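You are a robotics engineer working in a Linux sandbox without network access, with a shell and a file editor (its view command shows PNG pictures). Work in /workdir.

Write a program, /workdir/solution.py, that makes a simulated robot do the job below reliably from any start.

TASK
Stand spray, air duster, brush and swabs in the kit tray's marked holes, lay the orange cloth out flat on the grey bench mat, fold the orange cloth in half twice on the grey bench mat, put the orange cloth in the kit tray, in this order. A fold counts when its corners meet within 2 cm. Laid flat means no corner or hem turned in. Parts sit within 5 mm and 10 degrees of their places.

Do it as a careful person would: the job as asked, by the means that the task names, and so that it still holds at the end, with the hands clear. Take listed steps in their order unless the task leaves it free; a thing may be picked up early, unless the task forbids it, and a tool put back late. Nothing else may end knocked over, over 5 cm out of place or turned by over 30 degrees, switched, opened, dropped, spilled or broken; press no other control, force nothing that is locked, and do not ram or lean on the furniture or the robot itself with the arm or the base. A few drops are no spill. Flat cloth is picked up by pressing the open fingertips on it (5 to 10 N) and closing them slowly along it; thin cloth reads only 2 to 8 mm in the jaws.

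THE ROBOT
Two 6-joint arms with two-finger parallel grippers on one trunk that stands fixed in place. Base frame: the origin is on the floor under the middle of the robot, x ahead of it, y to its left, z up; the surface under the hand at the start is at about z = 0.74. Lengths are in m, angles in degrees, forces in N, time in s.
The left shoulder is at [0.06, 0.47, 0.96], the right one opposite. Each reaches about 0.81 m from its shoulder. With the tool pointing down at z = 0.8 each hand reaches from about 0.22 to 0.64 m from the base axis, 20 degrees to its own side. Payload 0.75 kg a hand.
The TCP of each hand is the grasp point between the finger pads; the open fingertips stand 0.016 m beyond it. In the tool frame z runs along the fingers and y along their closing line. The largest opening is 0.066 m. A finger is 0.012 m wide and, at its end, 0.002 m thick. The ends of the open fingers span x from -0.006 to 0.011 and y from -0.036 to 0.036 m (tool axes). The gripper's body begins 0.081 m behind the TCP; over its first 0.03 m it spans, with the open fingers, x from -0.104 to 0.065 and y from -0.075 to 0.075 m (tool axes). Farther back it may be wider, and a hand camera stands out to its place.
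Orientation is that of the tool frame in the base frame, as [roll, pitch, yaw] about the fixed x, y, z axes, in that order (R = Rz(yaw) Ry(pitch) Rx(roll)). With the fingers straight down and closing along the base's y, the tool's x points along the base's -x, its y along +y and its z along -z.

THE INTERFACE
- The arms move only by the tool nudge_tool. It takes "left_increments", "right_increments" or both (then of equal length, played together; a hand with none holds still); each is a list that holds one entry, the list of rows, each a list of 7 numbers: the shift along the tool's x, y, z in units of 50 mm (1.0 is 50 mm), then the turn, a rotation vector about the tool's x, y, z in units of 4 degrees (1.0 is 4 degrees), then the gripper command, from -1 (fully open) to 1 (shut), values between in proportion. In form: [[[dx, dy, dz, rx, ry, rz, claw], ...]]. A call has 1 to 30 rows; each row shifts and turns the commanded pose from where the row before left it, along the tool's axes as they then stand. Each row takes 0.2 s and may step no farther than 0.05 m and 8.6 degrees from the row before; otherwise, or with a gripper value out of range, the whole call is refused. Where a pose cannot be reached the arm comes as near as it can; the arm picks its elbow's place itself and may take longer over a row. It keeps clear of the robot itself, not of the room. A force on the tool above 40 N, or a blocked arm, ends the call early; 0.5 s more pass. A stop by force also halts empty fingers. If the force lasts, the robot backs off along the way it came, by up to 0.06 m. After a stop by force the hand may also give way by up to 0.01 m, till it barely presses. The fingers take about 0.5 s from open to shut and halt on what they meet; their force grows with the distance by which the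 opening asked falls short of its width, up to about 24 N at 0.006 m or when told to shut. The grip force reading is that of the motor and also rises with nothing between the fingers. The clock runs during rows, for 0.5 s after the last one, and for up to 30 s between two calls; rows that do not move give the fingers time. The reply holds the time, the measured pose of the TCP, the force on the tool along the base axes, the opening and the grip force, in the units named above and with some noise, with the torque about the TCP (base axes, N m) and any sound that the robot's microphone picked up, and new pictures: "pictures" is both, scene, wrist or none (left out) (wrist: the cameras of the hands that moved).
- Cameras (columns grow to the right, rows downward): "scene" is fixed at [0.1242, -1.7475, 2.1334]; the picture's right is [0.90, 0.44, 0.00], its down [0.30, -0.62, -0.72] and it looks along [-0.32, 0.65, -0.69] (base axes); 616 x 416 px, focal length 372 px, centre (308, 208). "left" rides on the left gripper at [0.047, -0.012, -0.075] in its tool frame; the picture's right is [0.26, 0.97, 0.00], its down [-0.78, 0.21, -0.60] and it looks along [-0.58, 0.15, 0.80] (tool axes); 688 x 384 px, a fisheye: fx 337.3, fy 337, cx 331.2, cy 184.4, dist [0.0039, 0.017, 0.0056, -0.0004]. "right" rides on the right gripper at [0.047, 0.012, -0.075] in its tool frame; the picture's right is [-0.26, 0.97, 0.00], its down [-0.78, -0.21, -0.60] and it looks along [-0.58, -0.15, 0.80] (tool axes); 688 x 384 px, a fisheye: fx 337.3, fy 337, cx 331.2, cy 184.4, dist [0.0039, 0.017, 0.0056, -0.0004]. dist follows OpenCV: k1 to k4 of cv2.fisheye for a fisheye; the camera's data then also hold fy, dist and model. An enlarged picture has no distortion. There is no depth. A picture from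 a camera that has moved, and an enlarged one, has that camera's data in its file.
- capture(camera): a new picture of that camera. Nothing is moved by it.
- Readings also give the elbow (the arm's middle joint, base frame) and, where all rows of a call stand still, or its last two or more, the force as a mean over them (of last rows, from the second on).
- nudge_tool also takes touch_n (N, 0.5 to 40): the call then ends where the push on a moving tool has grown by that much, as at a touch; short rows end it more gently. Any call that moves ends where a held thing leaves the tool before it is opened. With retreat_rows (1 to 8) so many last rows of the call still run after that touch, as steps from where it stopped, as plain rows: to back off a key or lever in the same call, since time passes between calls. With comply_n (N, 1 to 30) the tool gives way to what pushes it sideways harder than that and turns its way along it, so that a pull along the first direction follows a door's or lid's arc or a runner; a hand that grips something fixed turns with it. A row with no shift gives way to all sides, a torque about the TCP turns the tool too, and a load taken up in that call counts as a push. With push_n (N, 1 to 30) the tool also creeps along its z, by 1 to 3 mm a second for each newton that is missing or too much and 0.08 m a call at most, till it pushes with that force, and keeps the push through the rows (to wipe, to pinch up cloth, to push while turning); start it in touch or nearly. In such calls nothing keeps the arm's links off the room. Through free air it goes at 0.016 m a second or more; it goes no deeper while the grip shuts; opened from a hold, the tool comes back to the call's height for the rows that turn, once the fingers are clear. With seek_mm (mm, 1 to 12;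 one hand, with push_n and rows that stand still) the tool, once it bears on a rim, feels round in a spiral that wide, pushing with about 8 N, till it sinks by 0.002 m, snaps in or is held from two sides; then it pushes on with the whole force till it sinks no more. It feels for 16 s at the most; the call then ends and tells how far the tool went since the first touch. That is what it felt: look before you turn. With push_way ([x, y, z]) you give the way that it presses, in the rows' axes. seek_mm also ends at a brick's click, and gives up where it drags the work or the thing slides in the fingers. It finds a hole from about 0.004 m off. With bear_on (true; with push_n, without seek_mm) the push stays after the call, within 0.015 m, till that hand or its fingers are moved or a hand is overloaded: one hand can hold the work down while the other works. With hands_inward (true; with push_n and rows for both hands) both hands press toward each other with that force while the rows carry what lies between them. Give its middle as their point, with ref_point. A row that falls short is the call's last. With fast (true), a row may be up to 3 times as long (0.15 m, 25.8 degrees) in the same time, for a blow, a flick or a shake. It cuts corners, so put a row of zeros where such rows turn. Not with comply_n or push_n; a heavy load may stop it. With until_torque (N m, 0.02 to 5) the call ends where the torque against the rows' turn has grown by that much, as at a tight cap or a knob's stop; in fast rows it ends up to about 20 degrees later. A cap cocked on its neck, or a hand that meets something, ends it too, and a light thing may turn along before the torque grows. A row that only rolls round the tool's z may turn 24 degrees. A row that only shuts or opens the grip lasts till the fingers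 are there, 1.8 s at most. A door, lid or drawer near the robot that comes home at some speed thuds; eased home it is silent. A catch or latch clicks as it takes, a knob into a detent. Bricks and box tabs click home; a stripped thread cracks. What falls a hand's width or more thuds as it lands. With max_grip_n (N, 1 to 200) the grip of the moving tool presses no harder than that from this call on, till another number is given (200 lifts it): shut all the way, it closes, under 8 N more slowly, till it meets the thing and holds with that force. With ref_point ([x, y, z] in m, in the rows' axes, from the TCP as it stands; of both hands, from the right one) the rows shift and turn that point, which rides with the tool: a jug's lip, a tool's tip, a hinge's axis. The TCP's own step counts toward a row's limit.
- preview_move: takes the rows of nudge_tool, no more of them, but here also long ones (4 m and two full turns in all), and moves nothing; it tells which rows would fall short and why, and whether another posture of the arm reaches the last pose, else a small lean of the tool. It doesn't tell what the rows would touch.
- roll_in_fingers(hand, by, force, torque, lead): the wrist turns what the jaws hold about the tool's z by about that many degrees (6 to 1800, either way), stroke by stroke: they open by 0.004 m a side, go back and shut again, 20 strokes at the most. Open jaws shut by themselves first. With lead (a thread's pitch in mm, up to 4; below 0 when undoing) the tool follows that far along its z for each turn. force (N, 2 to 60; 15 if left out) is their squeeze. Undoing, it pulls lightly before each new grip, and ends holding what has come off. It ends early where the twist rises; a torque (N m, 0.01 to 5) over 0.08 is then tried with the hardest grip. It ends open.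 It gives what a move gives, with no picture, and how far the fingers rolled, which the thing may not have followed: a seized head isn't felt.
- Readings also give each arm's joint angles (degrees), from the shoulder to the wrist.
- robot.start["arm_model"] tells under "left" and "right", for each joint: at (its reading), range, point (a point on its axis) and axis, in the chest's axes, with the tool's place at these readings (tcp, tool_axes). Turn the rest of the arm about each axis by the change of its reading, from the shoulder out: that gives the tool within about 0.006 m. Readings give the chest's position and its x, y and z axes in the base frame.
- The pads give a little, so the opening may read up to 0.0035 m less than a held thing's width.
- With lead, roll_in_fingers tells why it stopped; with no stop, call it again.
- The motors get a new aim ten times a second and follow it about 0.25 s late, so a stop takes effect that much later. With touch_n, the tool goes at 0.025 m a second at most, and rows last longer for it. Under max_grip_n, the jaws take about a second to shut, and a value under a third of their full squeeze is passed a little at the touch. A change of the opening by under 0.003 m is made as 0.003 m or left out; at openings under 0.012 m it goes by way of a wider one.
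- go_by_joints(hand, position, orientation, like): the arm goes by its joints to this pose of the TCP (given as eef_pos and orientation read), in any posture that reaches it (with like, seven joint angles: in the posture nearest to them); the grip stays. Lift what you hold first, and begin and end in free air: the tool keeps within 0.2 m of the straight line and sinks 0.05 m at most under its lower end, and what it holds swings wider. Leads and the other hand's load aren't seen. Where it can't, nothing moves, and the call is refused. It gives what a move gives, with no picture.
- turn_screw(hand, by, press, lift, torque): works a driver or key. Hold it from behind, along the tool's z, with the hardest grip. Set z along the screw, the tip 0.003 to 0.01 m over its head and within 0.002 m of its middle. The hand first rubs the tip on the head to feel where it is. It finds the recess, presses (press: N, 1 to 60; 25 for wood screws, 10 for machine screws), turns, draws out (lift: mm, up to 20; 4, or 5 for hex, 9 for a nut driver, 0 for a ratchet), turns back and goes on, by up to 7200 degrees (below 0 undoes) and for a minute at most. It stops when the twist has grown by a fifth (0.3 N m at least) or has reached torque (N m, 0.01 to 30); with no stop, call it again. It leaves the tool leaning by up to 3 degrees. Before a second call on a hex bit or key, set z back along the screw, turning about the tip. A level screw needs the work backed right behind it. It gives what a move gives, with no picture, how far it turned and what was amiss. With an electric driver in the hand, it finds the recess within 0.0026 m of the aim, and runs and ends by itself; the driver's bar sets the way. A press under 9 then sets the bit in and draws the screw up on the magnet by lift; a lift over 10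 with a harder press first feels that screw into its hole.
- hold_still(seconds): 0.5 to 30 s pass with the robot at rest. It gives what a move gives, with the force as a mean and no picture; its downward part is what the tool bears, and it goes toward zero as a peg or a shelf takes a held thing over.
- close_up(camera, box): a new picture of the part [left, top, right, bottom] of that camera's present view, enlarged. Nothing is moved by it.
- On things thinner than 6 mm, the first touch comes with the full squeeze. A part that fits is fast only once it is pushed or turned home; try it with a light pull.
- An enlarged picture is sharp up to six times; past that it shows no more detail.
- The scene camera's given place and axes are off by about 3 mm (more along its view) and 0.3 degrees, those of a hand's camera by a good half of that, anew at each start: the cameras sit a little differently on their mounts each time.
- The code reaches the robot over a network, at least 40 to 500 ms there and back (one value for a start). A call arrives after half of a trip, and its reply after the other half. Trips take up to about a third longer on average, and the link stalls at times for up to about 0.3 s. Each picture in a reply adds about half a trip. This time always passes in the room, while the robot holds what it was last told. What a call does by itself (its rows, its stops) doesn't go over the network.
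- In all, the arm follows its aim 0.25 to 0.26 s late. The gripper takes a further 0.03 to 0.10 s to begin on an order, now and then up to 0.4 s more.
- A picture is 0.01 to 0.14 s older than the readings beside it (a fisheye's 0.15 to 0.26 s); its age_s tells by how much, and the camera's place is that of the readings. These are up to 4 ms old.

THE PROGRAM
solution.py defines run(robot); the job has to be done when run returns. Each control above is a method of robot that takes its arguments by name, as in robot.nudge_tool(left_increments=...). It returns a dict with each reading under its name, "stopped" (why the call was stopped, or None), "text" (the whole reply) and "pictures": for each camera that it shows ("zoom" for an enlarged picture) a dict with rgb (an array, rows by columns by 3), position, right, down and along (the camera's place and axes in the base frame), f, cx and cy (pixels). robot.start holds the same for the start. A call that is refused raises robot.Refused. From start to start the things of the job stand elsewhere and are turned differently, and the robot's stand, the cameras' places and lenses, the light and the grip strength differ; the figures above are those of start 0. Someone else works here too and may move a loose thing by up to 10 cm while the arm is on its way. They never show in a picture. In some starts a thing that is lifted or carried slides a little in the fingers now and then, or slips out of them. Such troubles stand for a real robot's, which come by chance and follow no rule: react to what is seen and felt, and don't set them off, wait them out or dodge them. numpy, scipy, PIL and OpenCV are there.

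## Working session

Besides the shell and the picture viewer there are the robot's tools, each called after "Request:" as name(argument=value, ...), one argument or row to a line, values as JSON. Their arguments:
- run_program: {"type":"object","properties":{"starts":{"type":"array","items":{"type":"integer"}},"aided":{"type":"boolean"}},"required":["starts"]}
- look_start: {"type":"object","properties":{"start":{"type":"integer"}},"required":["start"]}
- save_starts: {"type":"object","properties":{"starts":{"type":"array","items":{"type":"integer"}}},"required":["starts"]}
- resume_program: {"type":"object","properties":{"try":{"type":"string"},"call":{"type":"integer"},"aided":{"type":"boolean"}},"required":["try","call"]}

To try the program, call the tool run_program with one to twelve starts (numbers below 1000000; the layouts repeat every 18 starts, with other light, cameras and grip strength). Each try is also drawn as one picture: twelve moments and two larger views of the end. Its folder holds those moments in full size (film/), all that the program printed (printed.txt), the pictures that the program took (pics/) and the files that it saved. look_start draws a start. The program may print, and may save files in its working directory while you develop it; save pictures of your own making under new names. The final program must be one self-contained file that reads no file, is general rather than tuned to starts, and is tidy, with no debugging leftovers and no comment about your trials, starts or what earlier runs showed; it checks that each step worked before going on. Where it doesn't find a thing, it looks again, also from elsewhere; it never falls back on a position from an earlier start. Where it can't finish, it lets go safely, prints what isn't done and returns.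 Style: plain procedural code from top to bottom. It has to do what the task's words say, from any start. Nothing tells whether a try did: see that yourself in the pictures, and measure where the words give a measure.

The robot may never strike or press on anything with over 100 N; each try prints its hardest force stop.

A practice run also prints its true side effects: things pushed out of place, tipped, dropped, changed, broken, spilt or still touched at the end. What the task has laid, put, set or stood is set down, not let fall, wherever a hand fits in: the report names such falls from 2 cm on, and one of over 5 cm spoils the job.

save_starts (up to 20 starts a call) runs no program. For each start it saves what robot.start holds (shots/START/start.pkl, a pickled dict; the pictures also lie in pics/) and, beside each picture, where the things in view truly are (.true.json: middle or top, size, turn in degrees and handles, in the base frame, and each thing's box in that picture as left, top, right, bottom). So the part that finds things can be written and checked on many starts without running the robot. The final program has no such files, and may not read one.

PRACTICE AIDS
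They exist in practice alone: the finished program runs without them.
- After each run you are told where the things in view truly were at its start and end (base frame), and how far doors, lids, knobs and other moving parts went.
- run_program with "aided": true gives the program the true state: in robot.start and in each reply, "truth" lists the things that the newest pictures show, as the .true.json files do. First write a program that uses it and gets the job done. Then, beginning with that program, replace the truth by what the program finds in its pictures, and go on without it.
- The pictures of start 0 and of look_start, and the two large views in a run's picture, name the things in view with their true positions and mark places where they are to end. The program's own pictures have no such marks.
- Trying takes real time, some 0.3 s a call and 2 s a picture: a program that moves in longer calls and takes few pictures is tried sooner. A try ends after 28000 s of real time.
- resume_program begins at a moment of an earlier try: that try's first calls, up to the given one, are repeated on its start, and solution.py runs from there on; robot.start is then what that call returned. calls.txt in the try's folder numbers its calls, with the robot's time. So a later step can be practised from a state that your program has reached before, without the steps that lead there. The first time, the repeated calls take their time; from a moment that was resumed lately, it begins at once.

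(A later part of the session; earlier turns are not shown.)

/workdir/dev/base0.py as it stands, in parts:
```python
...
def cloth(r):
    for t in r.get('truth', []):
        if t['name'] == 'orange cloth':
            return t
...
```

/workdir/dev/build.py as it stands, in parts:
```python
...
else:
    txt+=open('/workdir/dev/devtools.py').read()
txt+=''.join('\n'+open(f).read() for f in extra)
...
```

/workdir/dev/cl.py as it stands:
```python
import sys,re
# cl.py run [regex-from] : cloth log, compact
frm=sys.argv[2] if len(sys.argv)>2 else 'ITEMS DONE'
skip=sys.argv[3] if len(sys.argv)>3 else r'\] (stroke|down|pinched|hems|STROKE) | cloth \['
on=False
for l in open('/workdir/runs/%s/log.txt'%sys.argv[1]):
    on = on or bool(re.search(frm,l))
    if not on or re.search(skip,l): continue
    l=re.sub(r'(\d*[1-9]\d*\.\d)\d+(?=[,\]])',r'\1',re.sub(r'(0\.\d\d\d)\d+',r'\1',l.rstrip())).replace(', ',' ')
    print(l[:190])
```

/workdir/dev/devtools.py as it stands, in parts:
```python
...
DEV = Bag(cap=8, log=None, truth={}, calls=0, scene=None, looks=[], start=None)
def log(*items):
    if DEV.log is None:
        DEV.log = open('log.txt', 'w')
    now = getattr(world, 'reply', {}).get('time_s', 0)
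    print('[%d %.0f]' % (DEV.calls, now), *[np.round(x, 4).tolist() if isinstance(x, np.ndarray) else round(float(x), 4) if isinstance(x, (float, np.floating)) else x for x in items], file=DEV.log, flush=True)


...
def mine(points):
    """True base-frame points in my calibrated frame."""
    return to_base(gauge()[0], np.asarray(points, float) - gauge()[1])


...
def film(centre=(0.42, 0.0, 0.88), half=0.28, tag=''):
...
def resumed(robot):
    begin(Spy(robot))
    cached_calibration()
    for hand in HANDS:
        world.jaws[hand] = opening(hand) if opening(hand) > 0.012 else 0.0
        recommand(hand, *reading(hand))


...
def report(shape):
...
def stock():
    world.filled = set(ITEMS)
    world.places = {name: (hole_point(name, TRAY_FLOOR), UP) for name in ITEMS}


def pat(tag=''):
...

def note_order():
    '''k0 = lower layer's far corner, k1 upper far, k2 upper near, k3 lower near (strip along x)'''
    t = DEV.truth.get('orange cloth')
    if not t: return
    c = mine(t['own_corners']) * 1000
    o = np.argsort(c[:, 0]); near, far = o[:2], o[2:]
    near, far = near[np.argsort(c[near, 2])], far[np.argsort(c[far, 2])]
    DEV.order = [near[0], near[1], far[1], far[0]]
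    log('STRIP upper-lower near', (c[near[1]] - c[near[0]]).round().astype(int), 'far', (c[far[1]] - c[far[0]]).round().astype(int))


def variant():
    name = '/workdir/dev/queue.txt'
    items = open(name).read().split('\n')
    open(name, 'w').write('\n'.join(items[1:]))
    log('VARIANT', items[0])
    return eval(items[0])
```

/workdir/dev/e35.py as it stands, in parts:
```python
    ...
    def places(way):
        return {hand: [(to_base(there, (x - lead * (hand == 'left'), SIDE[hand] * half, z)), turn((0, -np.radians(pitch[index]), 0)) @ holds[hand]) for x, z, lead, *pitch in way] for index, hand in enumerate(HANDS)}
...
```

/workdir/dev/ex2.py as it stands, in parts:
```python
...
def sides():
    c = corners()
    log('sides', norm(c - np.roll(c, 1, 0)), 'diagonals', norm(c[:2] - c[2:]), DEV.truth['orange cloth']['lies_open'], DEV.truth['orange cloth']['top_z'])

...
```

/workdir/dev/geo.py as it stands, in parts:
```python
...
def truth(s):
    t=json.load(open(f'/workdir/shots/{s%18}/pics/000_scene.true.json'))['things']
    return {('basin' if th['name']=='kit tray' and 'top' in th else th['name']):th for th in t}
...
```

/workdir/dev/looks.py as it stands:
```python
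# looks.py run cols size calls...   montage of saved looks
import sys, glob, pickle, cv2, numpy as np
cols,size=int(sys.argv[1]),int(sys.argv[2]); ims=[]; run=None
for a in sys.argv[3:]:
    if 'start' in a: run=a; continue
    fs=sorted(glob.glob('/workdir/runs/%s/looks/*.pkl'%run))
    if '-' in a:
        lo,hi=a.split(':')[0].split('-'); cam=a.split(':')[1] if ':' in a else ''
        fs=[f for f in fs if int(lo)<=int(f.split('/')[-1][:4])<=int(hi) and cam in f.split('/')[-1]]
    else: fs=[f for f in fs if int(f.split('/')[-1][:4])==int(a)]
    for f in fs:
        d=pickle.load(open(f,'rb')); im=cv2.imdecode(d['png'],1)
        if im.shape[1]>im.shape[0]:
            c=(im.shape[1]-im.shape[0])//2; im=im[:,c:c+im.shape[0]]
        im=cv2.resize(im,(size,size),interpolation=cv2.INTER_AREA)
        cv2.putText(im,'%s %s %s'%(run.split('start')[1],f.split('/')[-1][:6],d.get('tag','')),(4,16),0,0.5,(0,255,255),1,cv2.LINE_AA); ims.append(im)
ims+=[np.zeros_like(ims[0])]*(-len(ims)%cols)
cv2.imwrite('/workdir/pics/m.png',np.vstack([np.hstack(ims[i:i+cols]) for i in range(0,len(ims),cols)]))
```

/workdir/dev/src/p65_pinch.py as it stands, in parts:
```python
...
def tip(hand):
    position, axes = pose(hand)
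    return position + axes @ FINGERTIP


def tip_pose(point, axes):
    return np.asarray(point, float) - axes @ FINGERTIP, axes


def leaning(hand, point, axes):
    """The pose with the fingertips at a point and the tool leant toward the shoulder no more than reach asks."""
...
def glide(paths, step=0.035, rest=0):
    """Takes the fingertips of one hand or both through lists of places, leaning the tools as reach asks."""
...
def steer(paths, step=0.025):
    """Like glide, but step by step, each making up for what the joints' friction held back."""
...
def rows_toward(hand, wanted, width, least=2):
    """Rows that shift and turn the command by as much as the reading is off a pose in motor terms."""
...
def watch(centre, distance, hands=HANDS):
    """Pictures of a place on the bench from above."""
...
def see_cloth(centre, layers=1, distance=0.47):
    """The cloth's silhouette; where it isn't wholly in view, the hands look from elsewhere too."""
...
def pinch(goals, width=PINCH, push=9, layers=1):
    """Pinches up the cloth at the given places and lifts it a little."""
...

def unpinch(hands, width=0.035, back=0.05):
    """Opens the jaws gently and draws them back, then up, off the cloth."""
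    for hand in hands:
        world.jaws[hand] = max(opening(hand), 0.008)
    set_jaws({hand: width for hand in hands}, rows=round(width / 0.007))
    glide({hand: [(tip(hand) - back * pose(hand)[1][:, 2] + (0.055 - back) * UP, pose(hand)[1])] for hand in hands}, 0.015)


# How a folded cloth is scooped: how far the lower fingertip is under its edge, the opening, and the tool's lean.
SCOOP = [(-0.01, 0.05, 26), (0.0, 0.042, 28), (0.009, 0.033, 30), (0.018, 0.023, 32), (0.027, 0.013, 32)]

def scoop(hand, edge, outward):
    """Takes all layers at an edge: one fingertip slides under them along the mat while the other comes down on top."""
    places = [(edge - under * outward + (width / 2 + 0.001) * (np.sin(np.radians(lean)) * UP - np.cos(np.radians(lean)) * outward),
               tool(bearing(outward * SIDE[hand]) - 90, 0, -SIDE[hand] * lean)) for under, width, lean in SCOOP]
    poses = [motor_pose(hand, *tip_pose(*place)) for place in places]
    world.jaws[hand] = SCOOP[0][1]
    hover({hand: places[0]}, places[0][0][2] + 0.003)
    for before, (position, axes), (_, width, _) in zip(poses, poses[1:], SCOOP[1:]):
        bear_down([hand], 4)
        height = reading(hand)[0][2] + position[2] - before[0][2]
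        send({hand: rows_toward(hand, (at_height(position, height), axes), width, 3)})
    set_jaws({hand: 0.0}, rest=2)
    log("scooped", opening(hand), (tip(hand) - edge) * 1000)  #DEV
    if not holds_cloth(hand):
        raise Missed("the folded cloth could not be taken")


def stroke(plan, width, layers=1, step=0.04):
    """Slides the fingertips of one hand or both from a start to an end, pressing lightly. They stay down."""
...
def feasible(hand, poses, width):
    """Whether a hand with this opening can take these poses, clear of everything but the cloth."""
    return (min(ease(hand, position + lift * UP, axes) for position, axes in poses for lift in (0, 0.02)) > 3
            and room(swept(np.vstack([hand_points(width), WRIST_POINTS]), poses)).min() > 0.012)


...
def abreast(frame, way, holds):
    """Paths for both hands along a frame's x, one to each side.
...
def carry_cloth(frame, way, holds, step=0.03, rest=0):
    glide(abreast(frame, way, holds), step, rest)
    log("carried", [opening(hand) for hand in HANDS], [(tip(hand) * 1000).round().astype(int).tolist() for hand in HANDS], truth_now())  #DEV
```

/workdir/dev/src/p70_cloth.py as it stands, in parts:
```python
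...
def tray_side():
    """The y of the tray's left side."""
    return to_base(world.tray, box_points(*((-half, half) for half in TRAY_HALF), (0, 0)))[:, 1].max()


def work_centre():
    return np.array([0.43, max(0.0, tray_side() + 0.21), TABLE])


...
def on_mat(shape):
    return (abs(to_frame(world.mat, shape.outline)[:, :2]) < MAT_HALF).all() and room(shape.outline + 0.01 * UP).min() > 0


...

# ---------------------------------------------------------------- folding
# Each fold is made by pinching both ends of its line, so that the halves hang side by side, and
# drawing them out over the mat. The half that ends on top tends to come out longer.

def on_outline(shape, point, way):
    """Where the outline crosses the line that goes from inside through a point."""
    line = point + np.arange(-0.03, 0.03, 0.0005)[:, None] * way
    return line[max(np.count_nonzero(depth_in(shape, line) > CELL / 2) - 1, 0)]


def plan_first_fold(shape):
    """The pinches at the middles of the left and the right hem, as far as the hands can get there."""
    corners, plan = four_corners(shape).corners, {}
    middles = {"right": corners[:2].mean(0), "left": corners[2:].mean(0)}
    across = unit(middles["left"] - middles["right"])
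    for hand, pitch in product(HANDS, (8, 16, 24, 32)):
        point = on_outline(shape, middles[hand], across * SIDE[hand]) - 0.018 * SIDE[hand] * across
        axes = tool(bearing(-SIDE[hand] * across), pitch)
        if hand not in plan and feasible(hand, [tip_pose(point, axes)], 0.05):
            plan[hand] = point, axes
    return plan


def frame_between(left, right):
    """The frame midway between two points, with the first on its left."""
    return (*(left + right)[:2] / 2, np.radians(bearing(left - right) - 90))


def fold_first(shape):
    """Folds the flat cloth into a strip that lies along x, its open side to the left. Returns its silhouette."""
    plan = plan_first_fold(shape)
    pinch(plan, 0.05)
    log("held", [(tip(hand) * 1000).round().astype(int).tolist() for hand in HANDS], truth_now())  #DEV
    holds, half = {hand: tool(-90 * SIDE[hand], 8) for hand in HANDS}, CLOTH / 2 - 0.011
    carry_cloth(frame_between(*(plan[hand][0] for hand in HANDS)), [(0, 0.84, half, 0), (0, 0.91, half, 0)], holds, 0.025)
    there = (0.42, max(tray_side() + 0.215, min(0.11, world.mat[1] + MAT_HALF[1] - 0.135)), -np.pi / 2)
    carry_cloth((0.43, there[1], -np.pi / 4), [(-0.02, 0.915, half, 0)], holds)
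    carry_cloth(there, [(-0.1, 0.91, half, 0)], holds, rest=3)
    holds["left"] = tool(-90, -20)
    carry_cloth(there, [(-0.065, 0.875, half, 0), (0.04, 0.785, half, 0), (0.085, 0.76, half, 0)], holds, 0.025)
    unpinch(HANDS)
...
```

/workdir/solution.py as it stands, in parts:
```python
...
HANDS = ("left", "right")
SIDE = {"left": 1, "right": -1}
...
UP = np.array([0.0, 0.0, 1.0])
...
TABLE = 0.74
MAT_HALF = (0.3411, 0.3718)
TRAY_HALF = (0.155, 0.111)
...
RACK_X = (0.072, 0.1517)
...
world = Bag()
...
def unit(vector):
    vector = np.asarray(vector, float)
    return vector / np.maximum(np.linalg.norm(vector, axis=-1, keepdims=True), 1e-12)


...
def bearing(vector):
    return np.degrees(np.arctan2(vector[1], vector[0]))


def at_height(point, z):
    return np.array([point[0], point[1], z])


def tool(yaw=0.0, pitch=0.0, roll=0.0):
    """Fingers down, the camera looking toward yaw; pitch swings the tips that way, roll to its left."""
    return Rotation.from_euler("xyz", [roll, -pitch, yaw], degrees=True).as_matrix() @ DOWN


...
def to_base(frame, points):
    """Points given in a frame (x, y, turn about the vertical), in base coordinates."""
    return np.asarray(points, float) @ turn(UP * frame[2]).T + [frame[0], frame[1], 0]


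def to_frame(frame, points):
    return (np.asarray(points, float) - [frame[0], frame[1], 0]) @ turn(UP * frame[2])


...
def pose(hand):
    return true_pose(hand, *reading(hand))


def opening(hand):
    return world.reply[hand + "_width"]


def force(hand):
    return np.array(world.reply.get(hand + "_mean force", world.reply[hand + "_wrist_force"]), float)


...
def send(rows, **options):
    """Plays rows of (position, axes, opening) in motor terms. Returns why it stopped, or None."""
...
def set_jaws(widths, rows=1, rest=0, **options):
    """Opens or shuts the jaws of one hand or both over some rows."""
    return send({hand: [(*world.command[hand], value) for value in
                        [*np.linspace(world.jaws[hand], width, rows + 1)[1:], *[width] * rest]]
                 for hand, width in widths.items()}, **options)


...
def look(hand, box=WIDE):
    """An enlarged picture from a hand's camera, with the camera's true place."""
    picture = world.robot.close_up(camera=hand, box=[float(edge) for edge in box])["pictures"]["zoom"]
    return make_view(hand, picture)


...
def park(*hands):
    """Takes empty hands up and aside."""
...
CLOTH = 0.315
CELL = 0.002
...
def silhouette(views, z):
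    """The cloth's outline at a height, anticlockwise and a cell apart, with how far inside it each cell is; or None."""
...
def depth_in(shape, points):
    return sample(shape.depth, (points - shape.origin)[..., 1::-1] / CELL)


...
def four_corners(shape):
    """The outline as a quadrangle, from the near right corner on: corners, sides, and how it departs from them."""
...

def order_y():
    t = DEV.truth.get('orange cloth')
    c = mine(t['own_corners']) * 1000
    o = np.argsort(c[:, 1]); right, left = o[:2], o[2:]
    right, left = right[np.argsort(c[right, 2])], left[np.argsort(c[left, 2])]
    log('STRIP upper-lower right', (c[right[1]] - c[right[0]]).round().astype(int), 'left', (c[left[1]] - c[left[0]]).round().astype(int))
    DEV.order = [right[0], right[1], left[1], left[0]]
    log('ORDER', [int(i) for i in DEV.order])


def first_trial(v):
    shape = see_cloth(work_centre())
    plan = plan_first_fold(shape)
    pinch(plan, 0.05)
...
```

View /workdir/pics/m.png

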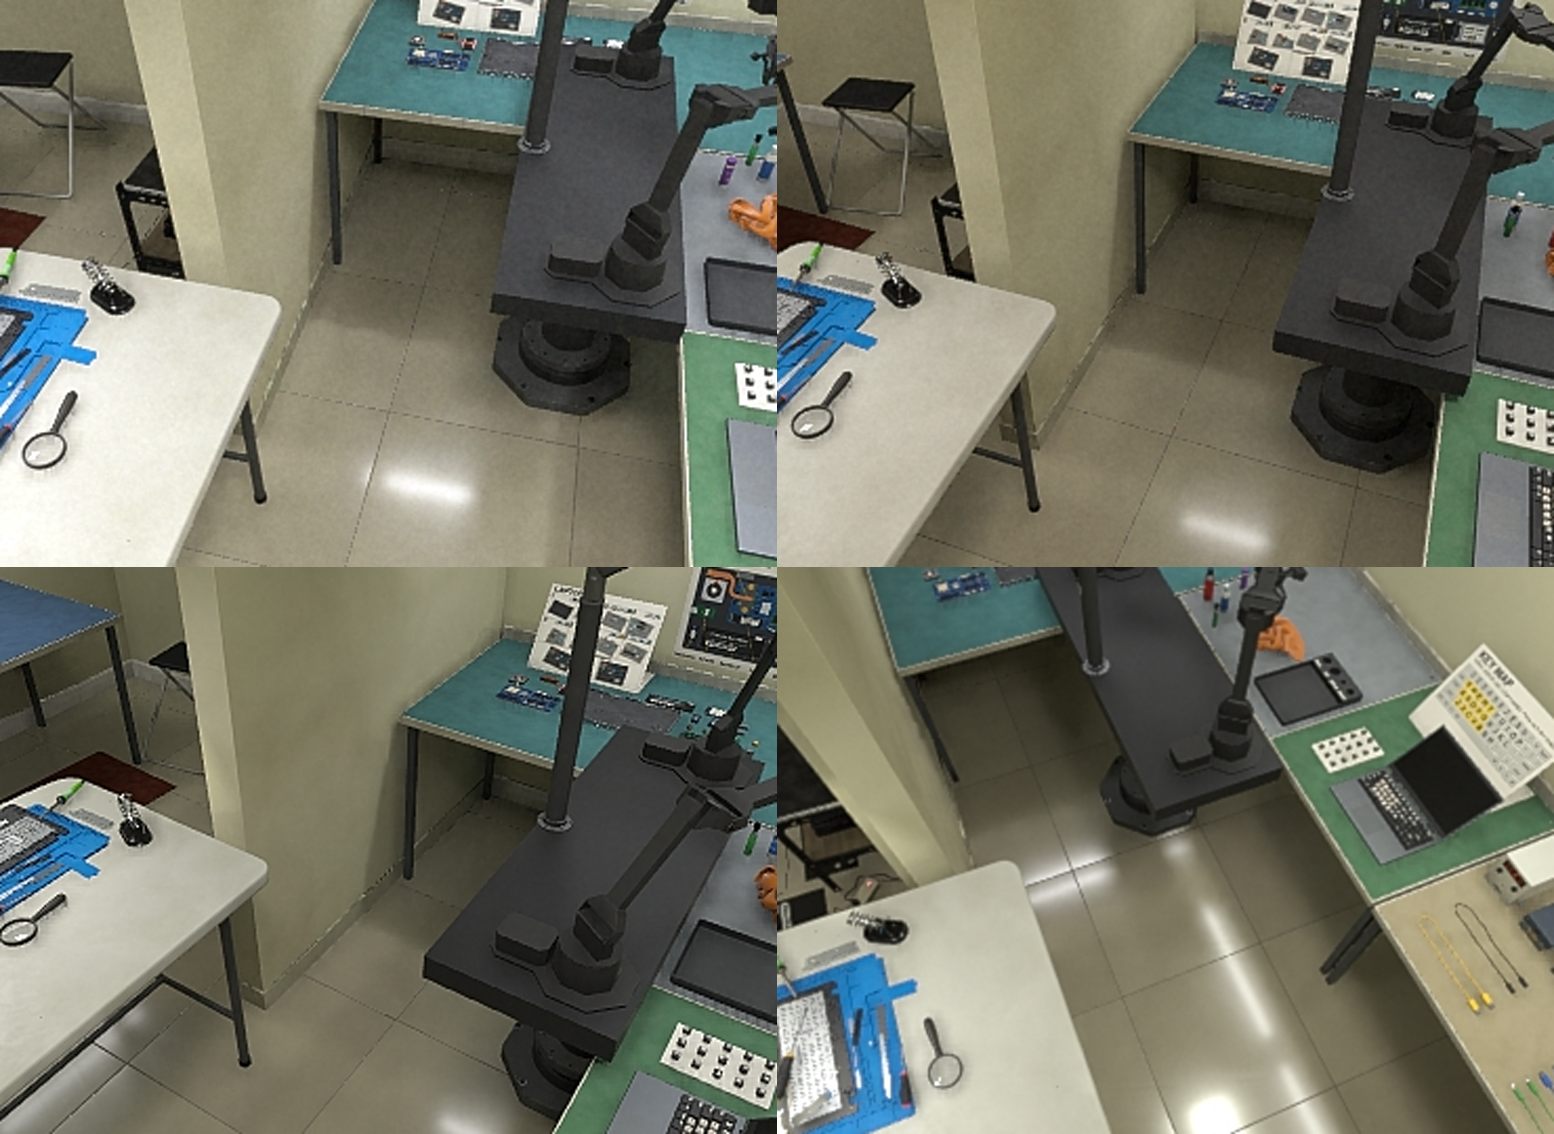

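```bash
cd /workdir && cp -r dev/src dev/src_1130 && python3 - <<'E'
import re
p='/workdir/dev/src/p70_cloth.py'
s=open(p).read()
head=s[:s.index('# ---------------------------------------------------------------- folding')]
new='''# ---------------------------------------------------------------- folding

def on_outline(shape, point, way):
    """Where the outline crosses the line that goes from inside through a point."""
    line = point + np.arange(-0.03, 0.03, 0.0005)[:, None] * way
    return line[max(np.count_nonzero(depth_in(shape, line) > CELL / 2) - 1, 0)]


def side_middles(shape):
    """The middles of the outline's left and right side, and the direction from the left to the right one."""
    corners = four_corners(shape).corners
    rightward = unit(corners[:2].sum(0) - corners[2:].sum(0))
    return on_outline(shape, corners[2:].mean(0), -rightward), on_outline(shape, corners[:2].mean(0), rightward), rightward


def plan_first_fold(shape):
    """The pinches at the middles of the left and the right hem, as far as the hands can get there."""
    *middles, rightward = side_middles(shape)
    plan = {}
    for (hand, middle), pitch in product(zip(HANDS, middles), (8, 16, 24, 32)):
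        inward = SIDE[hand] * rightward
        point, axes = middle + 0.018 * inward, tool(bearing(inward), pitch)
        if hand not in plan and feasible(hand, [tip_pose(point, axes)], 0.05):
            plan[hand] = point, axes
    return plan


# The way of the fingertips as they lay the hanging halves down toward the robot: x, z and pitch.
FIRST_LAY = [(0.52, 0.895, 15), (0.39, 0.775, 28), (0.355, 0.755, 30), (0.325, 0.748, 30)]


def fold_first(shape):
    """Lifts the cloth by both ends of its middle line and lays it as a strip, closed toward the robot.

    Returns its silhouette.
    """
    plan = plan_first_fold(shape)
    pinch(plan, 0.05)
    holds, half = {hand: tool(-90 * SIDE[hand], 8) for hand in HANDS}, CLOTH / 2 - 0.011
    left, right = (plan[hand][0] for hand in HANDS)
    here = (*(left + right)[:2] / 2, np.radians(bearing(left - right) - 90))
    there = (0.0, min(max(0.085, tray_side() + 0.265), world.mat[1] + MAT_HALF[1] - 0.175), 0.0)
    carry_cloth(here, [(0, 0.84, half, 0), (0, 0.91, half, 0)], holds, 0.025)
    carry_cloth(there, [(x, 0.935, half, 15) for x in (0.555, 0.535)], holds, 0.025)
    steer(abreast(there, [(x, z, half, pitch) for x, z, pitch in FIRST_LAY], holds))
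    unpinch(HANDS, 0.03, back=0.02)
    return see_cloth((0.40, there[1]), 2, 0.42)


def folded_once(shape):
    form = four_corners(shape)
    return (on_mat(shape) and abs(form.sides[1::2] - CLOTH).max() < 0.014 and 0.14 < form.sides[::2].min()
            and form.sides[::2].max() < 0.169 and form.dent < 0.014 and form.bulge < 0.022 and abs(form.turned) < 12)


def lead_upper_layer(shape):
    """Strokes the strip's upper layer a little to the right.

    It will be the inner one of the second fold and so come out longer; this shares that between both ends.
    """
    rightward = side_middles(shape)[2]
    start = four_corners(shape).corners[1] - 0.045 * rightward - 0.04 * np.cross(UP, rightward)
    axes = leaning("right", start, tool(bearing(-rightward), 10))[1]
    stroke({"right": (start, start + LEAD * rightward, axes)}, 0.05, 2, 0.007)
    glide({"right": [(tip("right") + 0.04 * UP, axes)]}, 0.02)


LEAD = 0.011
# The way of the fingertips that carry the strip's left end over: how far before its right end, z, and the tool's lean.
OVER = [(0.27, 0.77, 30), (0.23, 0.81, 22), (0.165, 0.83, 15), (0.10, 0.815, 10), (0.058, 0.785, 5), (0.038, 0.765, 0)]
OFF = [(0.018, 0.775, 0), (0.0, 0.82, 0)]


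def fold_second(shape):
    """Folds the strip's left half over the right one. Returns the square's silhouette."""
    order_y()  #DEV
    lead_upper_layer(shape)
    shape = see_cloth(shape.middle, 2, 0.42)
    order_y()  #DEV
    start, end, rightward = side_middles(shape)
    log("ends", start, end)  #DEV
    over, off = ([(at_height(end - before * rightward, z), tool(bearing(-rightward) - 90, 0, -lean))
                  for before, z, lean in way] for way in (OVER, OFF))
    park("right")
    scoop("left", start, -rightward)
    pat("scooped")  #DEV
    steer({"left": over}, 0.03)
    film(end + [0, 0.06, 0.04], 0.13)  #DEV
    open_gently(["left"], 0.03)
    pat("opened")  #DEV
    glide({"left": off}, 0.015)
    return see_cloth(end - 0.08 * rightward, 3, 0.34)


def folded_twice(shape):
    form = four_corners(shape)
    return (0.135 < form.sides.min() and form.sides.max() < 0.172 and form.diagonals.max() < 0.232
            and max(form.dent, form.bulge) < 0.016)


# ---------------------------------------------------------------- putting the cloth in the tray

# The way of the fingertips in the tray's frame, over its left wall and down into the basin, with the tool's lean.
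INTO_TRAY = [((-0.02, 0.22, 0.78), 30), ((-0.035, 0.15, 0.82), 25), ((-0.035, 0.06, 0.83), 25),
             ((-0.035, -0.01, 0.82), 25), ((-0.035, -0.04, 0.795), 25), ((-0.035, -0.042, 0.762), 25)]
STOW_AT = 0.007


def in_tray(shape):
    local = to_frame(world.tray, shape.outline)
    return (local[:, :2] > -np.add(TRAY_HALF, 0.004)).all() and (local[:, :2] < (RACK_X[0] + 0.012, TRAY_HALF[1] + 0.004)).all()


def draw_into_tray(shape):
    """Takes the folded cloth by its right side and draws it low over the tray's wall.

    It stays flat that way, so its layers keep their places. Returns its silhouette.
    """
    hand, (_, edge, ahead) = "right", side_middles(shape)
    park("left")
    scoop(hand, edge + STOW_AT * np.cross(UP, ahead), ahead)
    pat("scooped")  #DEV
    way = [(to_base(world.tray, point), lean) for point, lean in INTO_TRAY if point[1] < to_frame(world.tray, tip(hand))[1] - 0.035]
    way.insert(0, (at_height(tip(hand) + 0.03 * unit(way[0][0] - tip(hand)), tip(hand)[2] + 0.02), way[0][1]))
    path, here, tail = [], tip(hand), tip(hand) - 0.09 * ahead
    for point, lean in way:
        for between_them in np.linspace(here, point, 20):
            ahead = unit(at_height(between_them - tail, 0))
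            here, tail = between_them, between_them - 0.09 * ahead
        path.append((point, tool(bearing(ahead) % 360 - 270, 0, lean)))
    steer({hand: path}, 0.03)
    film((world.tray[0] - 0.03, world.tray[1], 0.78), 0.15, "down")  #DEV
    unpinch([hand], 0.03)
    views = watch(to_base(world.tray, (-0.04, 0.06, 0)), 0.4, [hand])
    film((world.tray[0] - 0.03, world.tray[1], 0.78), 0.15, "end")  #DEV
    shape = silhouette(views, TABLE + 0.016)
    report(shape)  #DEV
    pat("end")  #DEV
    return shape


'''
open(p,'w').write(head+new)
p='/workdir/dev/src/p65_pinch.py'
s=open(p).read()
s=s.replace('''def unpinch(hands, width=0.035, back=0.05):
    """Opens the jaws gently and draws them back, then up, off the cloth."""
    for hand in hands:
        world.jaws[hand] = max(opening(hand), 0.008)
    set_jaws({hand: width for hand in hands}, rows=round(width / 0.007))
''','''def open_gently(hands, width):
    for hand in hands:
        world.jaws[hand] = max(opening(hand), 0.008)
    set_jaws({hand: width for hand in hands}, rows=round(width / 0.007))


def unpinch(hands, width=0.035, back=0.05):
    """Opens the jaws and draws them back, then up, off the cloth."""
    open_gently(hands, width)
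''')
s=s.replace("SCOOP = [(-0.01, 0.05, 26), (0.0, 0.042, 28), (0.009, 0.033, 30), (0.018, 0.023, 32), (0.027, 0.013, 32)]",
"SCOOP = [(-0.01, 0.064, 32), (0.002, 0.052, 34), (0.013, 0.04, 36), (0.024, 0.027, 38), (0.034, 0.014, 38)]")
s=s.replace('''        send({hand: rows_toward(hand, (at_height(position, height), axes), width, 3)})
''','''        send({hand: rows_toward(hand, (at_height(position, height), axes), width, 3)})
        log("scoop", round(float(force(hand)[2]), 1), "lower tip", ((tip(hand) - edge + pose(hand)[1][:, 1] * (opening(hand) / 2 + 0.001) * -np.sign(pose(hand)[1][2, 1])) * 1000).round(1))  #DEV
''')
open(p,'w').write(s)
p='/workdir/dev/devtools.py'
s=open(p).read()
a=s.index('def note_order'); b=s.index('def variant')
s=s[:a]+'''def order_y():
    t = DEV.truth.get('orange cloth')
    if not t: return
    c = mine(t['own_corners']) * 1000
    o = np.argsort(c[:, 1]); right, left = o[:2], o[2:]
    if not getattr(DEV, 'keep_order', False):
        right, left = right[np.argsort(c[right, 2])], left[np.argsort(c[left, 2])]
        DEV.order = [right[0], right[1], left[1], left[0]]
    c = c[DEV.order]
    log('STRIP upper-lower right', (c[1] - c[0]).round().astype(int), 'left', (c[2] - c[3]).round().astype(int), 'ORDER', [int(i) for i in DEV.order])


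'''+s[b:]
open(p,'w').write(s)
E
cat > dev/r_fold2.py <<'E'
def run(robot):
    resumed(robot)
    stock()
    v = variant()
    globals().update({k: x for k, x in v.items() if k.isupper()})
    if 'order' in v: DEV.order = v['order']
    try:
        if v['begin'] == 1:
            shape = fold_first(see_cloth(work_centre()))
        if v['begin'] == 2:
            shape = see_cloth((0.40, max(0.08, tray_side() + 0.26)), 2, 0.42)
        if v['begin'] <= 2:
            log('FOLDED1', folded_once(shape))
            shape = fold_second(shape)
            pat('mat')
            film(shape.middle + 0.02 * UP, 0.12)
        else:
            shape = see_cloth((0.39, max(0.0, tray_side() + 0.18)), 3, 0.34)
        log('FOLDED2', folded_twice(shape))
        if v.get('stow', 1):
            shape = draw_into_tray(shape)
            log("END", shape is not None and in_tray(shape), shape is not None and folded_twice(shape))
    except Failed as e:
        print('FAILED', e); log('FAILED', e)
E
echo "dict(begin=2)" > dev/queue.txt; python3 dev/build.py solution.py dev/r_fold2.py
```

```text
(no output)
```

Request:
resume_program(
  try="080_start1",
  call=332,
  aided=true,
)

```text
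start 1: the program ran to its end; ended at 556 s after 82 calls; force stops 0; side effects: none; picture: runs/088_start1/film.png
truly, at the start (base frame, m): screen spray bottle middle [0.314, 0.157, 0.795], turned 107.0 degrees; air duster can middle [0.245, 0.18, 0.802], turned -127.0 degrees; keyboard brush middle [0.448, 0.263, 0.788], turned -86.0 degrees; swab tube middle [0.531, 0.11, 0.783], turned 111.0 degrees; orange cloth middle [0.376, -0.032, 0.763], its own corners [[0.288, 0.024, 0.752], [0.365, -0.059, 0.742], [0.334, -0.094, 0.794], [0.448, 0.08, 0.743]], 27% lying open; grey bench mat top [0.484, -0.048, 0.74], turned -90.0 degrees; kit tray top [0.315, -0.29, 0.744], turned -90.0 degrees; kit tray middle [0.355, -0.29, 0.757], turned -90.0 degrees
truly, at the end (base frame, m): screen spray bottle middle [0.473, -0.213, 0.799], turned 85.0 degrees; air duster can middle [0.472, -0.268, 0.806], turned -171.0 degrees; keyboard brush middle [0.472, -0.322, 0.792], turned 93.0 degrees; swab tube middle [0.472, -0.37, 0.787], turned -18.0 degrees; orange cloth middle [0.318, -0.3, 0.758], its own corners [[0.372, -0.373, 0.767], [0.374, -0.383, 0.747], [0.371, -0.395, 0.762], [0.375, -0.39, 0.768]], 26% lying open; grey bench mat top [0.484, -0.048, 0.74], turned -90.0 degrees; kit tray top [0.315, -0.29, 0.744], turned -90.0 degrees; kit tray middle [0.355, -0.29, 0.757], turned -90.0 degrees; key cap middle [0.275, -0.527, 0.757], turned 0.0 degrees; key cap middle [0.315, -0.527, 0.757], turned -90.0 degrees; key cap middle [0.355, -0.527, 0.757], turned -90.0 degrees; key cap middle [0.395, -0.527, 0.757], turned -90.0 degrees; key cap middle [0.275, -0.565, 0.757], turned -90.0 degrees; key cap middle [0.315, -0.565, 0.757], turned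 -90.0 degrees; key cap middle [0.355, -0.565, 0.757], turned 0.0 degrees; key cap middle [0.435, -0.527, 0.757], turned -90.0 degrees
```

```bash
cd /workdir; python3 dev/cl.py 088_start1 VARIANT '\] (down|pinched|hems|STROKE) | cloth \[' | cut -c1-200; python3 dev/looks.py 4 400 088_start1 0-200:scene
```

```text
[2 454] VARIANT dict(begin=2)
[5 455] SEEN cover 0.52 mid [394 78] sides [151 315 157 314] diag [351 350] bends [78 78 73 78] dent 0 bulge 6 turn 0
[5 455]   TRUE 0.51 top 0.767 sides [315 1 315 1] diag [316 314] [[468 236 743] [469 -79 743] [469 -80 749] [469 235 748]]
[5 455] FOLDED1 True
[5 455] STRIP upper-lower right [0 -1 6] left [1 -1 5] ORDER [1 2 3 0]
[8 463] stroke [([3.4 -8.7] 744.9 5.3)] ([[468 236 743] [469 -79 743] [469 -80 748] [469 235 748]] 0.51 0.768)
[9 463] stroke [([2.8 -8.8] 744.1 9.4)] ([[468 236 743] [469 -79 743] [469 -79 749] [469 235 748]] 0.51 0.769)
[10 464] stroke [([3.6 -8.0] 744.9 4.8)] ([[468 236 743] [469 -79 743] [469 -80 749] [469 235 748]] 0.51 0.769)
[11 465] stroke [([3.8 -3.1] 744.7 5.3)] ([[468 235 743] [469 -79 743] [468 -84 748] [469 233 748]] 0.5 0.769)
[12 466] stroke [([3.5 -0.3] 744.6 4.8)] ([[468 235 743] [469 -79 743] [468 -86 747] [470 230 748]] 0.5 0.768)
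[16 472] SEEN cover 0.52 mid [393 71] sides [154 316 155 317] diag [347 356] bends [85 66 56 83] dent 1 bulge 7 turn -1
[16 472]   TRUE 0.52 top 0.756 sides [315 13 317 11] diag [328 304] [[468 236 743] [468 -79 743] [466 -92 746] [471 225 748]]
[16 472] STRIP upper-lower right [-2 -13 3] left [3 -11 5] ORDER [1 2 3 0]
[16 472] ends [0.395 0.232 0.74] [0.389 -0.090 0.74]
[21 481] scoop 6.9 lower tip [1.3 0.2 0.8]
[22 482] scoop 10.1 lower tip [3.0 -9.0 0.9]
[23 484] scoop 6.7 lower tip [2.3 -24.9 1.1]
[24 485] scoop 8.6 lower tip [-3.1 -34.4 0.8]
[25 491] scooped 0.006 [-4.5 -42.8 4.6]
[25 491] PAT scooped K [457 70 744] x [11 9 -2 -17] y [-149 -162 152 160] z [3 6 3 3] SPREAD 322 0.49 0.773 tips [[391 190 745] [319 -300 1017]]
[27 493] PAT steer K [454 67 753] x [14 12 -6 -21] y [-147 -160 151 156] z [3 6 24 19] SPREAD 317 0.47 0.793 tips [[393 179 768] [319 -300 1017]]
[29 495] PAT steer K [448 51 776] x [19 17 -14 -22] y [-130 -143 136 138] z [3 6 69 64] SPREAD 283 0.41 0.836 tips [[395 140 809] [319 -300 1017]]
[32 498] PAT steer K [459 10 788] x [9 7 -6 -10] y [-89 -102 97 94] z [3 5 94 90] SPREAD 199 0.34 0.856 tips [[392 73 829] [319 -300 1018]]
[35 501] PAT steer K [460 -24 784] x [8 6 -4 -9] y [-55 -68 63 60] z [3 5 86 81] SPREAD 131 0.3 0.841 tips [[392 9 814] [319 -300 1018]]
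[37 504] PAT steer K [462 -56 774] x [5 3 1 -10] y [-23 -36 29 31] z [3 5 68 61] SPREAD 69 0.27 0.811 tips [[391 -32 784] [319 -300 1018]]
[38 505] PAT steer K [461 -70 770] x [8 5 -1 -12] y [-10 -23 11 21] z [3 6 57 52] SPREAD 47 0.27 0.797 tips [[390 -50 765] [319 -300 1018]]
[40 507] PAT opened K [463 -80 760] x [6 3 1 -10] y [1 -12 0 11] z [3 5 36 34] SPREAD 26 0.27 0.792 tips [[391 -52 765] [319 -300 1018]]
[44 511] SEEN cover 0.27 mid [393 -7] sides [152 168 153 151] diag [223 218] bends [72 66 77 69] dent 1 bulge 7 turn -2
[44 511]   TRUE 0.27 top 0.792 sides [16 13 7 15] diag [22 9] [[454 -75 763] [469 -79 743] [466 -92 745] [463 -86 763]] SPREAD 22
[44 511] PAT mat K [463 -83 754] x [6 3 0 -9] y [4 -9 -3 9] z [3 5 23 23] SPREAD 21 0.27 0.792 tips [[372 86 966] [368 -111 976]]
[45 511] FOLDED2 True
[50 520] scoop 6.7 lower tip [1.9 -0.3 -1.2]
[51 522] scoop 0.6 lower tip [4.5 15.0 -0.4]
[53 524] scoop 1.7 lower tip [1.6 25.6 -0.3]
[56 527] STOP stopped in row 3 (right hand): the held thing left the tool; the commanded pose is now the measured one
[56 528] scoop 4.2 lower tip [1.3 35.8 2.8]
[57 530] scooped 0.010 [1.4 42.3 7.5]
[57 530] PAT scooped K [451 -80 760] x [4 -2 5 -6] y [0 -10 -2 12] z [3 3 37 39] SPREAD 22 0.25 0.791 tips [[320 300 1016] [398 -48 748]]
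[60 533] PAT steer K [425 -107 782] x [0 -7 8 0] y [-8 -14 2 20] z [12 27 64 63] SPREAD 34 0.24 0.805 tips [[320 300 1016] [379 -70 766]]
[64 537] PAT steer K [353 -186 837] x [-15 -10 13 12] y [-13 -13 4 21] z [70 83 120 116] SPREAD 43 0.2 0.86 tips [[320 300 1015] [322 -139 821]]
[68 542] PAT steer K [367 -264 843] x [-6 -6 10 3] y [-12 -15 4 22] z [73 90 126 124] SPREAD 38 0.2 0.867 tips [[320 300 1015] [321 -228 830]]
[71 545] PAT steer K [369 -332 834] x [-8 -6 11 2] y [-14 -16 6 23] z [67 81 115 114] SPREAD 39 0.21 0.857 tips [[320 300 1015] [322 -299 820]]
[73 547] PAT steer K [372 -359 808] x [-5 -5 10 0] y [-12 -16 4 23] z [38 56 90 89] SPREAD 39 0.23 0.832 tips [[320 300 1015] [323 -328 795]]
[75 549] PAT steer K [369 -366 776] x [-6 -9 12 3] y [-11 -18 4 25] z [7 23 58 58] SPREAD 43 0.24 0.801 tips [[320 300 1015] [324 -332 763]]
[81 556] SEEN cover 0.27 mid [323 -296] sides [152 164 158 143] diag [215 221] bends [80 59 60 63] dent 3 bulge 9 turn -8
[81 556]   TRUE 0.26 top 0.786 sides [10 12 6 17] diag [22 7] [[375 -370 767] [377 -380 747] [374 -392 762] [378 -387 768]] SPREAD 22
[81 556] PAT end K [376 -382 761] x [1 -2 2 -1] y [2 -10 -5 12] z [7 22 28 27] SPREAD 22 0.26 0.786 tips [[319 300 1016] [272 -335 1036]]
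[81 556] END True True
```

View /workdir/pics/m.png

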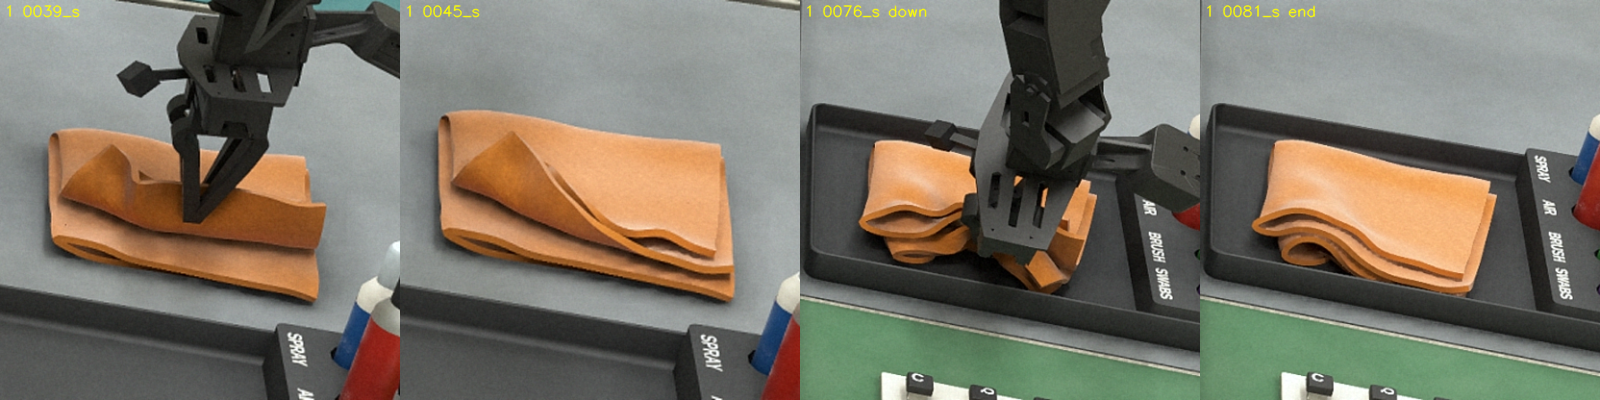

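```bash
cd /workdir
python3 - <<'E'
p='/workdir/dev/src/p65_pinch.py'
s=open(p).read()
s=s.replace('''    set_jaws({hand: 0.0}, rest=2)
    log("scooped"''','''        if getattr(DEV, "scoop_film", 0): look(hand, (200, 60, 480, 300))  #DEV
    set_jaws({hand: 0.0}, rest=2)
    if getattr(DEV, "scoop_film", 0): look(hand, (200, 60, 480, 300))  #DEV
    log("scooped"''')
open(p,'w').write(s)
p='/workdir/dev/src/p70_cloth.py'
s=open(p).read()
s=s.replace('''    lead_upper_layer(shape)
    shape = see_cloth(shape.middle, 2, 0.42)
''','''    if LEAD:
        lead_upper_layer(shape)
        shape = see_cloth(shape.middle, 2, 0.42)
''')
open(p,'w').write(s)
E
sed -i 's/^    if .order. in v: DEV.order = v\[.order.\]/&\n    DEV.scoop_film = v.get("film", 0)/' dev/r_fold2.py
cat > dev/queue.txt <<'E'
dict(begin=2, stow=0, film=1, LEAD=0, OVER=[(0.27, 0.77, 30), (0.23, 0.81, 22), (0.165, 0.83, 15), (0.10, 0.815, 10), (0.052, 0.785, 5), (0.03, 0.765, 0)], OFF=[(0.01, 0.775, 0), (-0.008, 0.82, 0)])
dict(begin=2, stow=0, film=1, LEAD=0, SCOOP=[(-0.01, 0.046, 32), (0.003, 0.031, 34), (0.014, 0.019, 36), (0.022, 0.028, 38), (0.033, 0.014, 38)], OVER=[(0.27, 0.77, 30), (0.23, 0.81, 22), (0.165, 0.83, 15), (0.10, 0.815, 10), (0.052, 0.785, 5), (0.03, 0.765, 0)], OFF=[(0.01, 0.775, 0), (-0.008, 0.82, 0)])
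E
python3 dev/build.py solution.py dev/r_fold2.py
```

```text
(no output)
```

Request:
resume_program(
  try="080_start1",
  call=332,
  aided=true,
)

```text
start 1: the program ran to its end; ended at 502 s after 40 calls; force stops 0; side effects: none; picture: runs/089_start1/film.png
truly, at the start (base frame, m): screen spray bottle middle [0.314, 0.157, 0.795], turned 107.0 degrees; air duster can middle [0.245, 0.18, 0.802], turned -127.0 degrees; keyboard brush middle [0.448, 0.263, 0.788], turned -86.0 degrees; swab tube middle [0.531, 0.11, 0.783], turned 111.0 degrees; orange cloth middle [0.376, -0.032, 0.763], its own corners [[0.288, 0.024, 0.752], [0.365, -0.059, 0.742], [0.334, -0.094, 0.794], [0.448, 0.08, 0.743]], 27% lying open; grey bench mat top [0.484, -0.048, 0.74], turned -90.0 degrees; kit tray top [0.315, -0.29, 0.744], turned -90.0 degrees; kit tray middle [0.355, -0.29, 0.757], turned -90.0 degrees
truly, at the end (base frame, m): screen spray bottle middle [0.473, -0.213, 0.799], turned 85.0 degrees; air duster can middle [0.472, -0.268, 0.806], turned -171.0 degrees; keyboard brush middle [0.472, -0.322, 0.792], turned 93.0 degrees; swab tube middle [0.472, -0.37, 0.787], turned -18.0 degrees; orange cloth middle [0.396, -0.004, 0.753], its own corners [[0.468, -0.063, 0.762], [0.468, -0.083, 0.743], [0.468, -0.084, 0.748], [0.469, -0.079, 0.762]], 27% lying open; grey bench mat top [0.484, -0.048, 0.74], turned -90.0 degrees; kit tray top [0.315, -0.29, 0.744], turned -90.0 degrees; kit tray middle [0.355, -0.29, 0.757], turned -90.0 degrees
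```

Request:
resume_program(
  try="080_start1",
  call=332,
  aided=true,
)

```text
start 1: the program ran to its end; ended at 503 s after 40 calls; force stops 0; side effects: none; picture: runs/090_start1/film.png
truly, at the start (base frame, m): screen spray bottle middle [0.314, 0.157, 0.795], turned 107.0 degrees; air duster can middle [0.245, 0.18, 0.802], turned -127.0 degrees; keyboard brush middle [0.448, 0.263, 0.788], turned -86.0 degrees; swab tube middle [0.531, 0.11, 0.783], turned 111.0 degrees; orange cloth middle [0.376, -0.032, 0.763], its own corners [[0.288, 0.024, 0.752], [0.365, -0.059, 0.742], [0.334, -0.094, 0.794], [0.448, 0.08, 0.743]], 27% lying open; grey bench mat top [0.484, -0.048, 0.74], turned -90.0 degrees; kit tray top [0.315, -0.29, 0.744], turned -90.0 degrees; kit tray middle [0.355, -0.29, 0.757], turned -90.0 degrees
truly, at the end (base frame, m): screen spray bottle middle [0.473, -0.213, 0.799], turned 85.0 degrees; air duster can middle [0.472, -0.268, 0.806], turned -171.0 degrees; keyboard brush middle [0.472, -0.322, 0.792], turned 93.0 degrees; swab tube middle [0.472, -0.37, 0.787], turned -18.0 degrees; orange cloth middle [0.397, -0.013, 0.752], its own corners [[0.472, -0.076, 0.762], [0.468, -0.083, 0.743], [0.468, -0.085, 0.748], [0.475, -0.093, 0.761]], 28% lying open; grey bench mat top [0.484, -0.048, 0.74], turned -90.0 degrees; kit tray top [0.315, -0.29, 0.744], turned -90.0 degrees; kit tray middle [0.355, -0.29, 0.757], turned -90.0 degrees
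```

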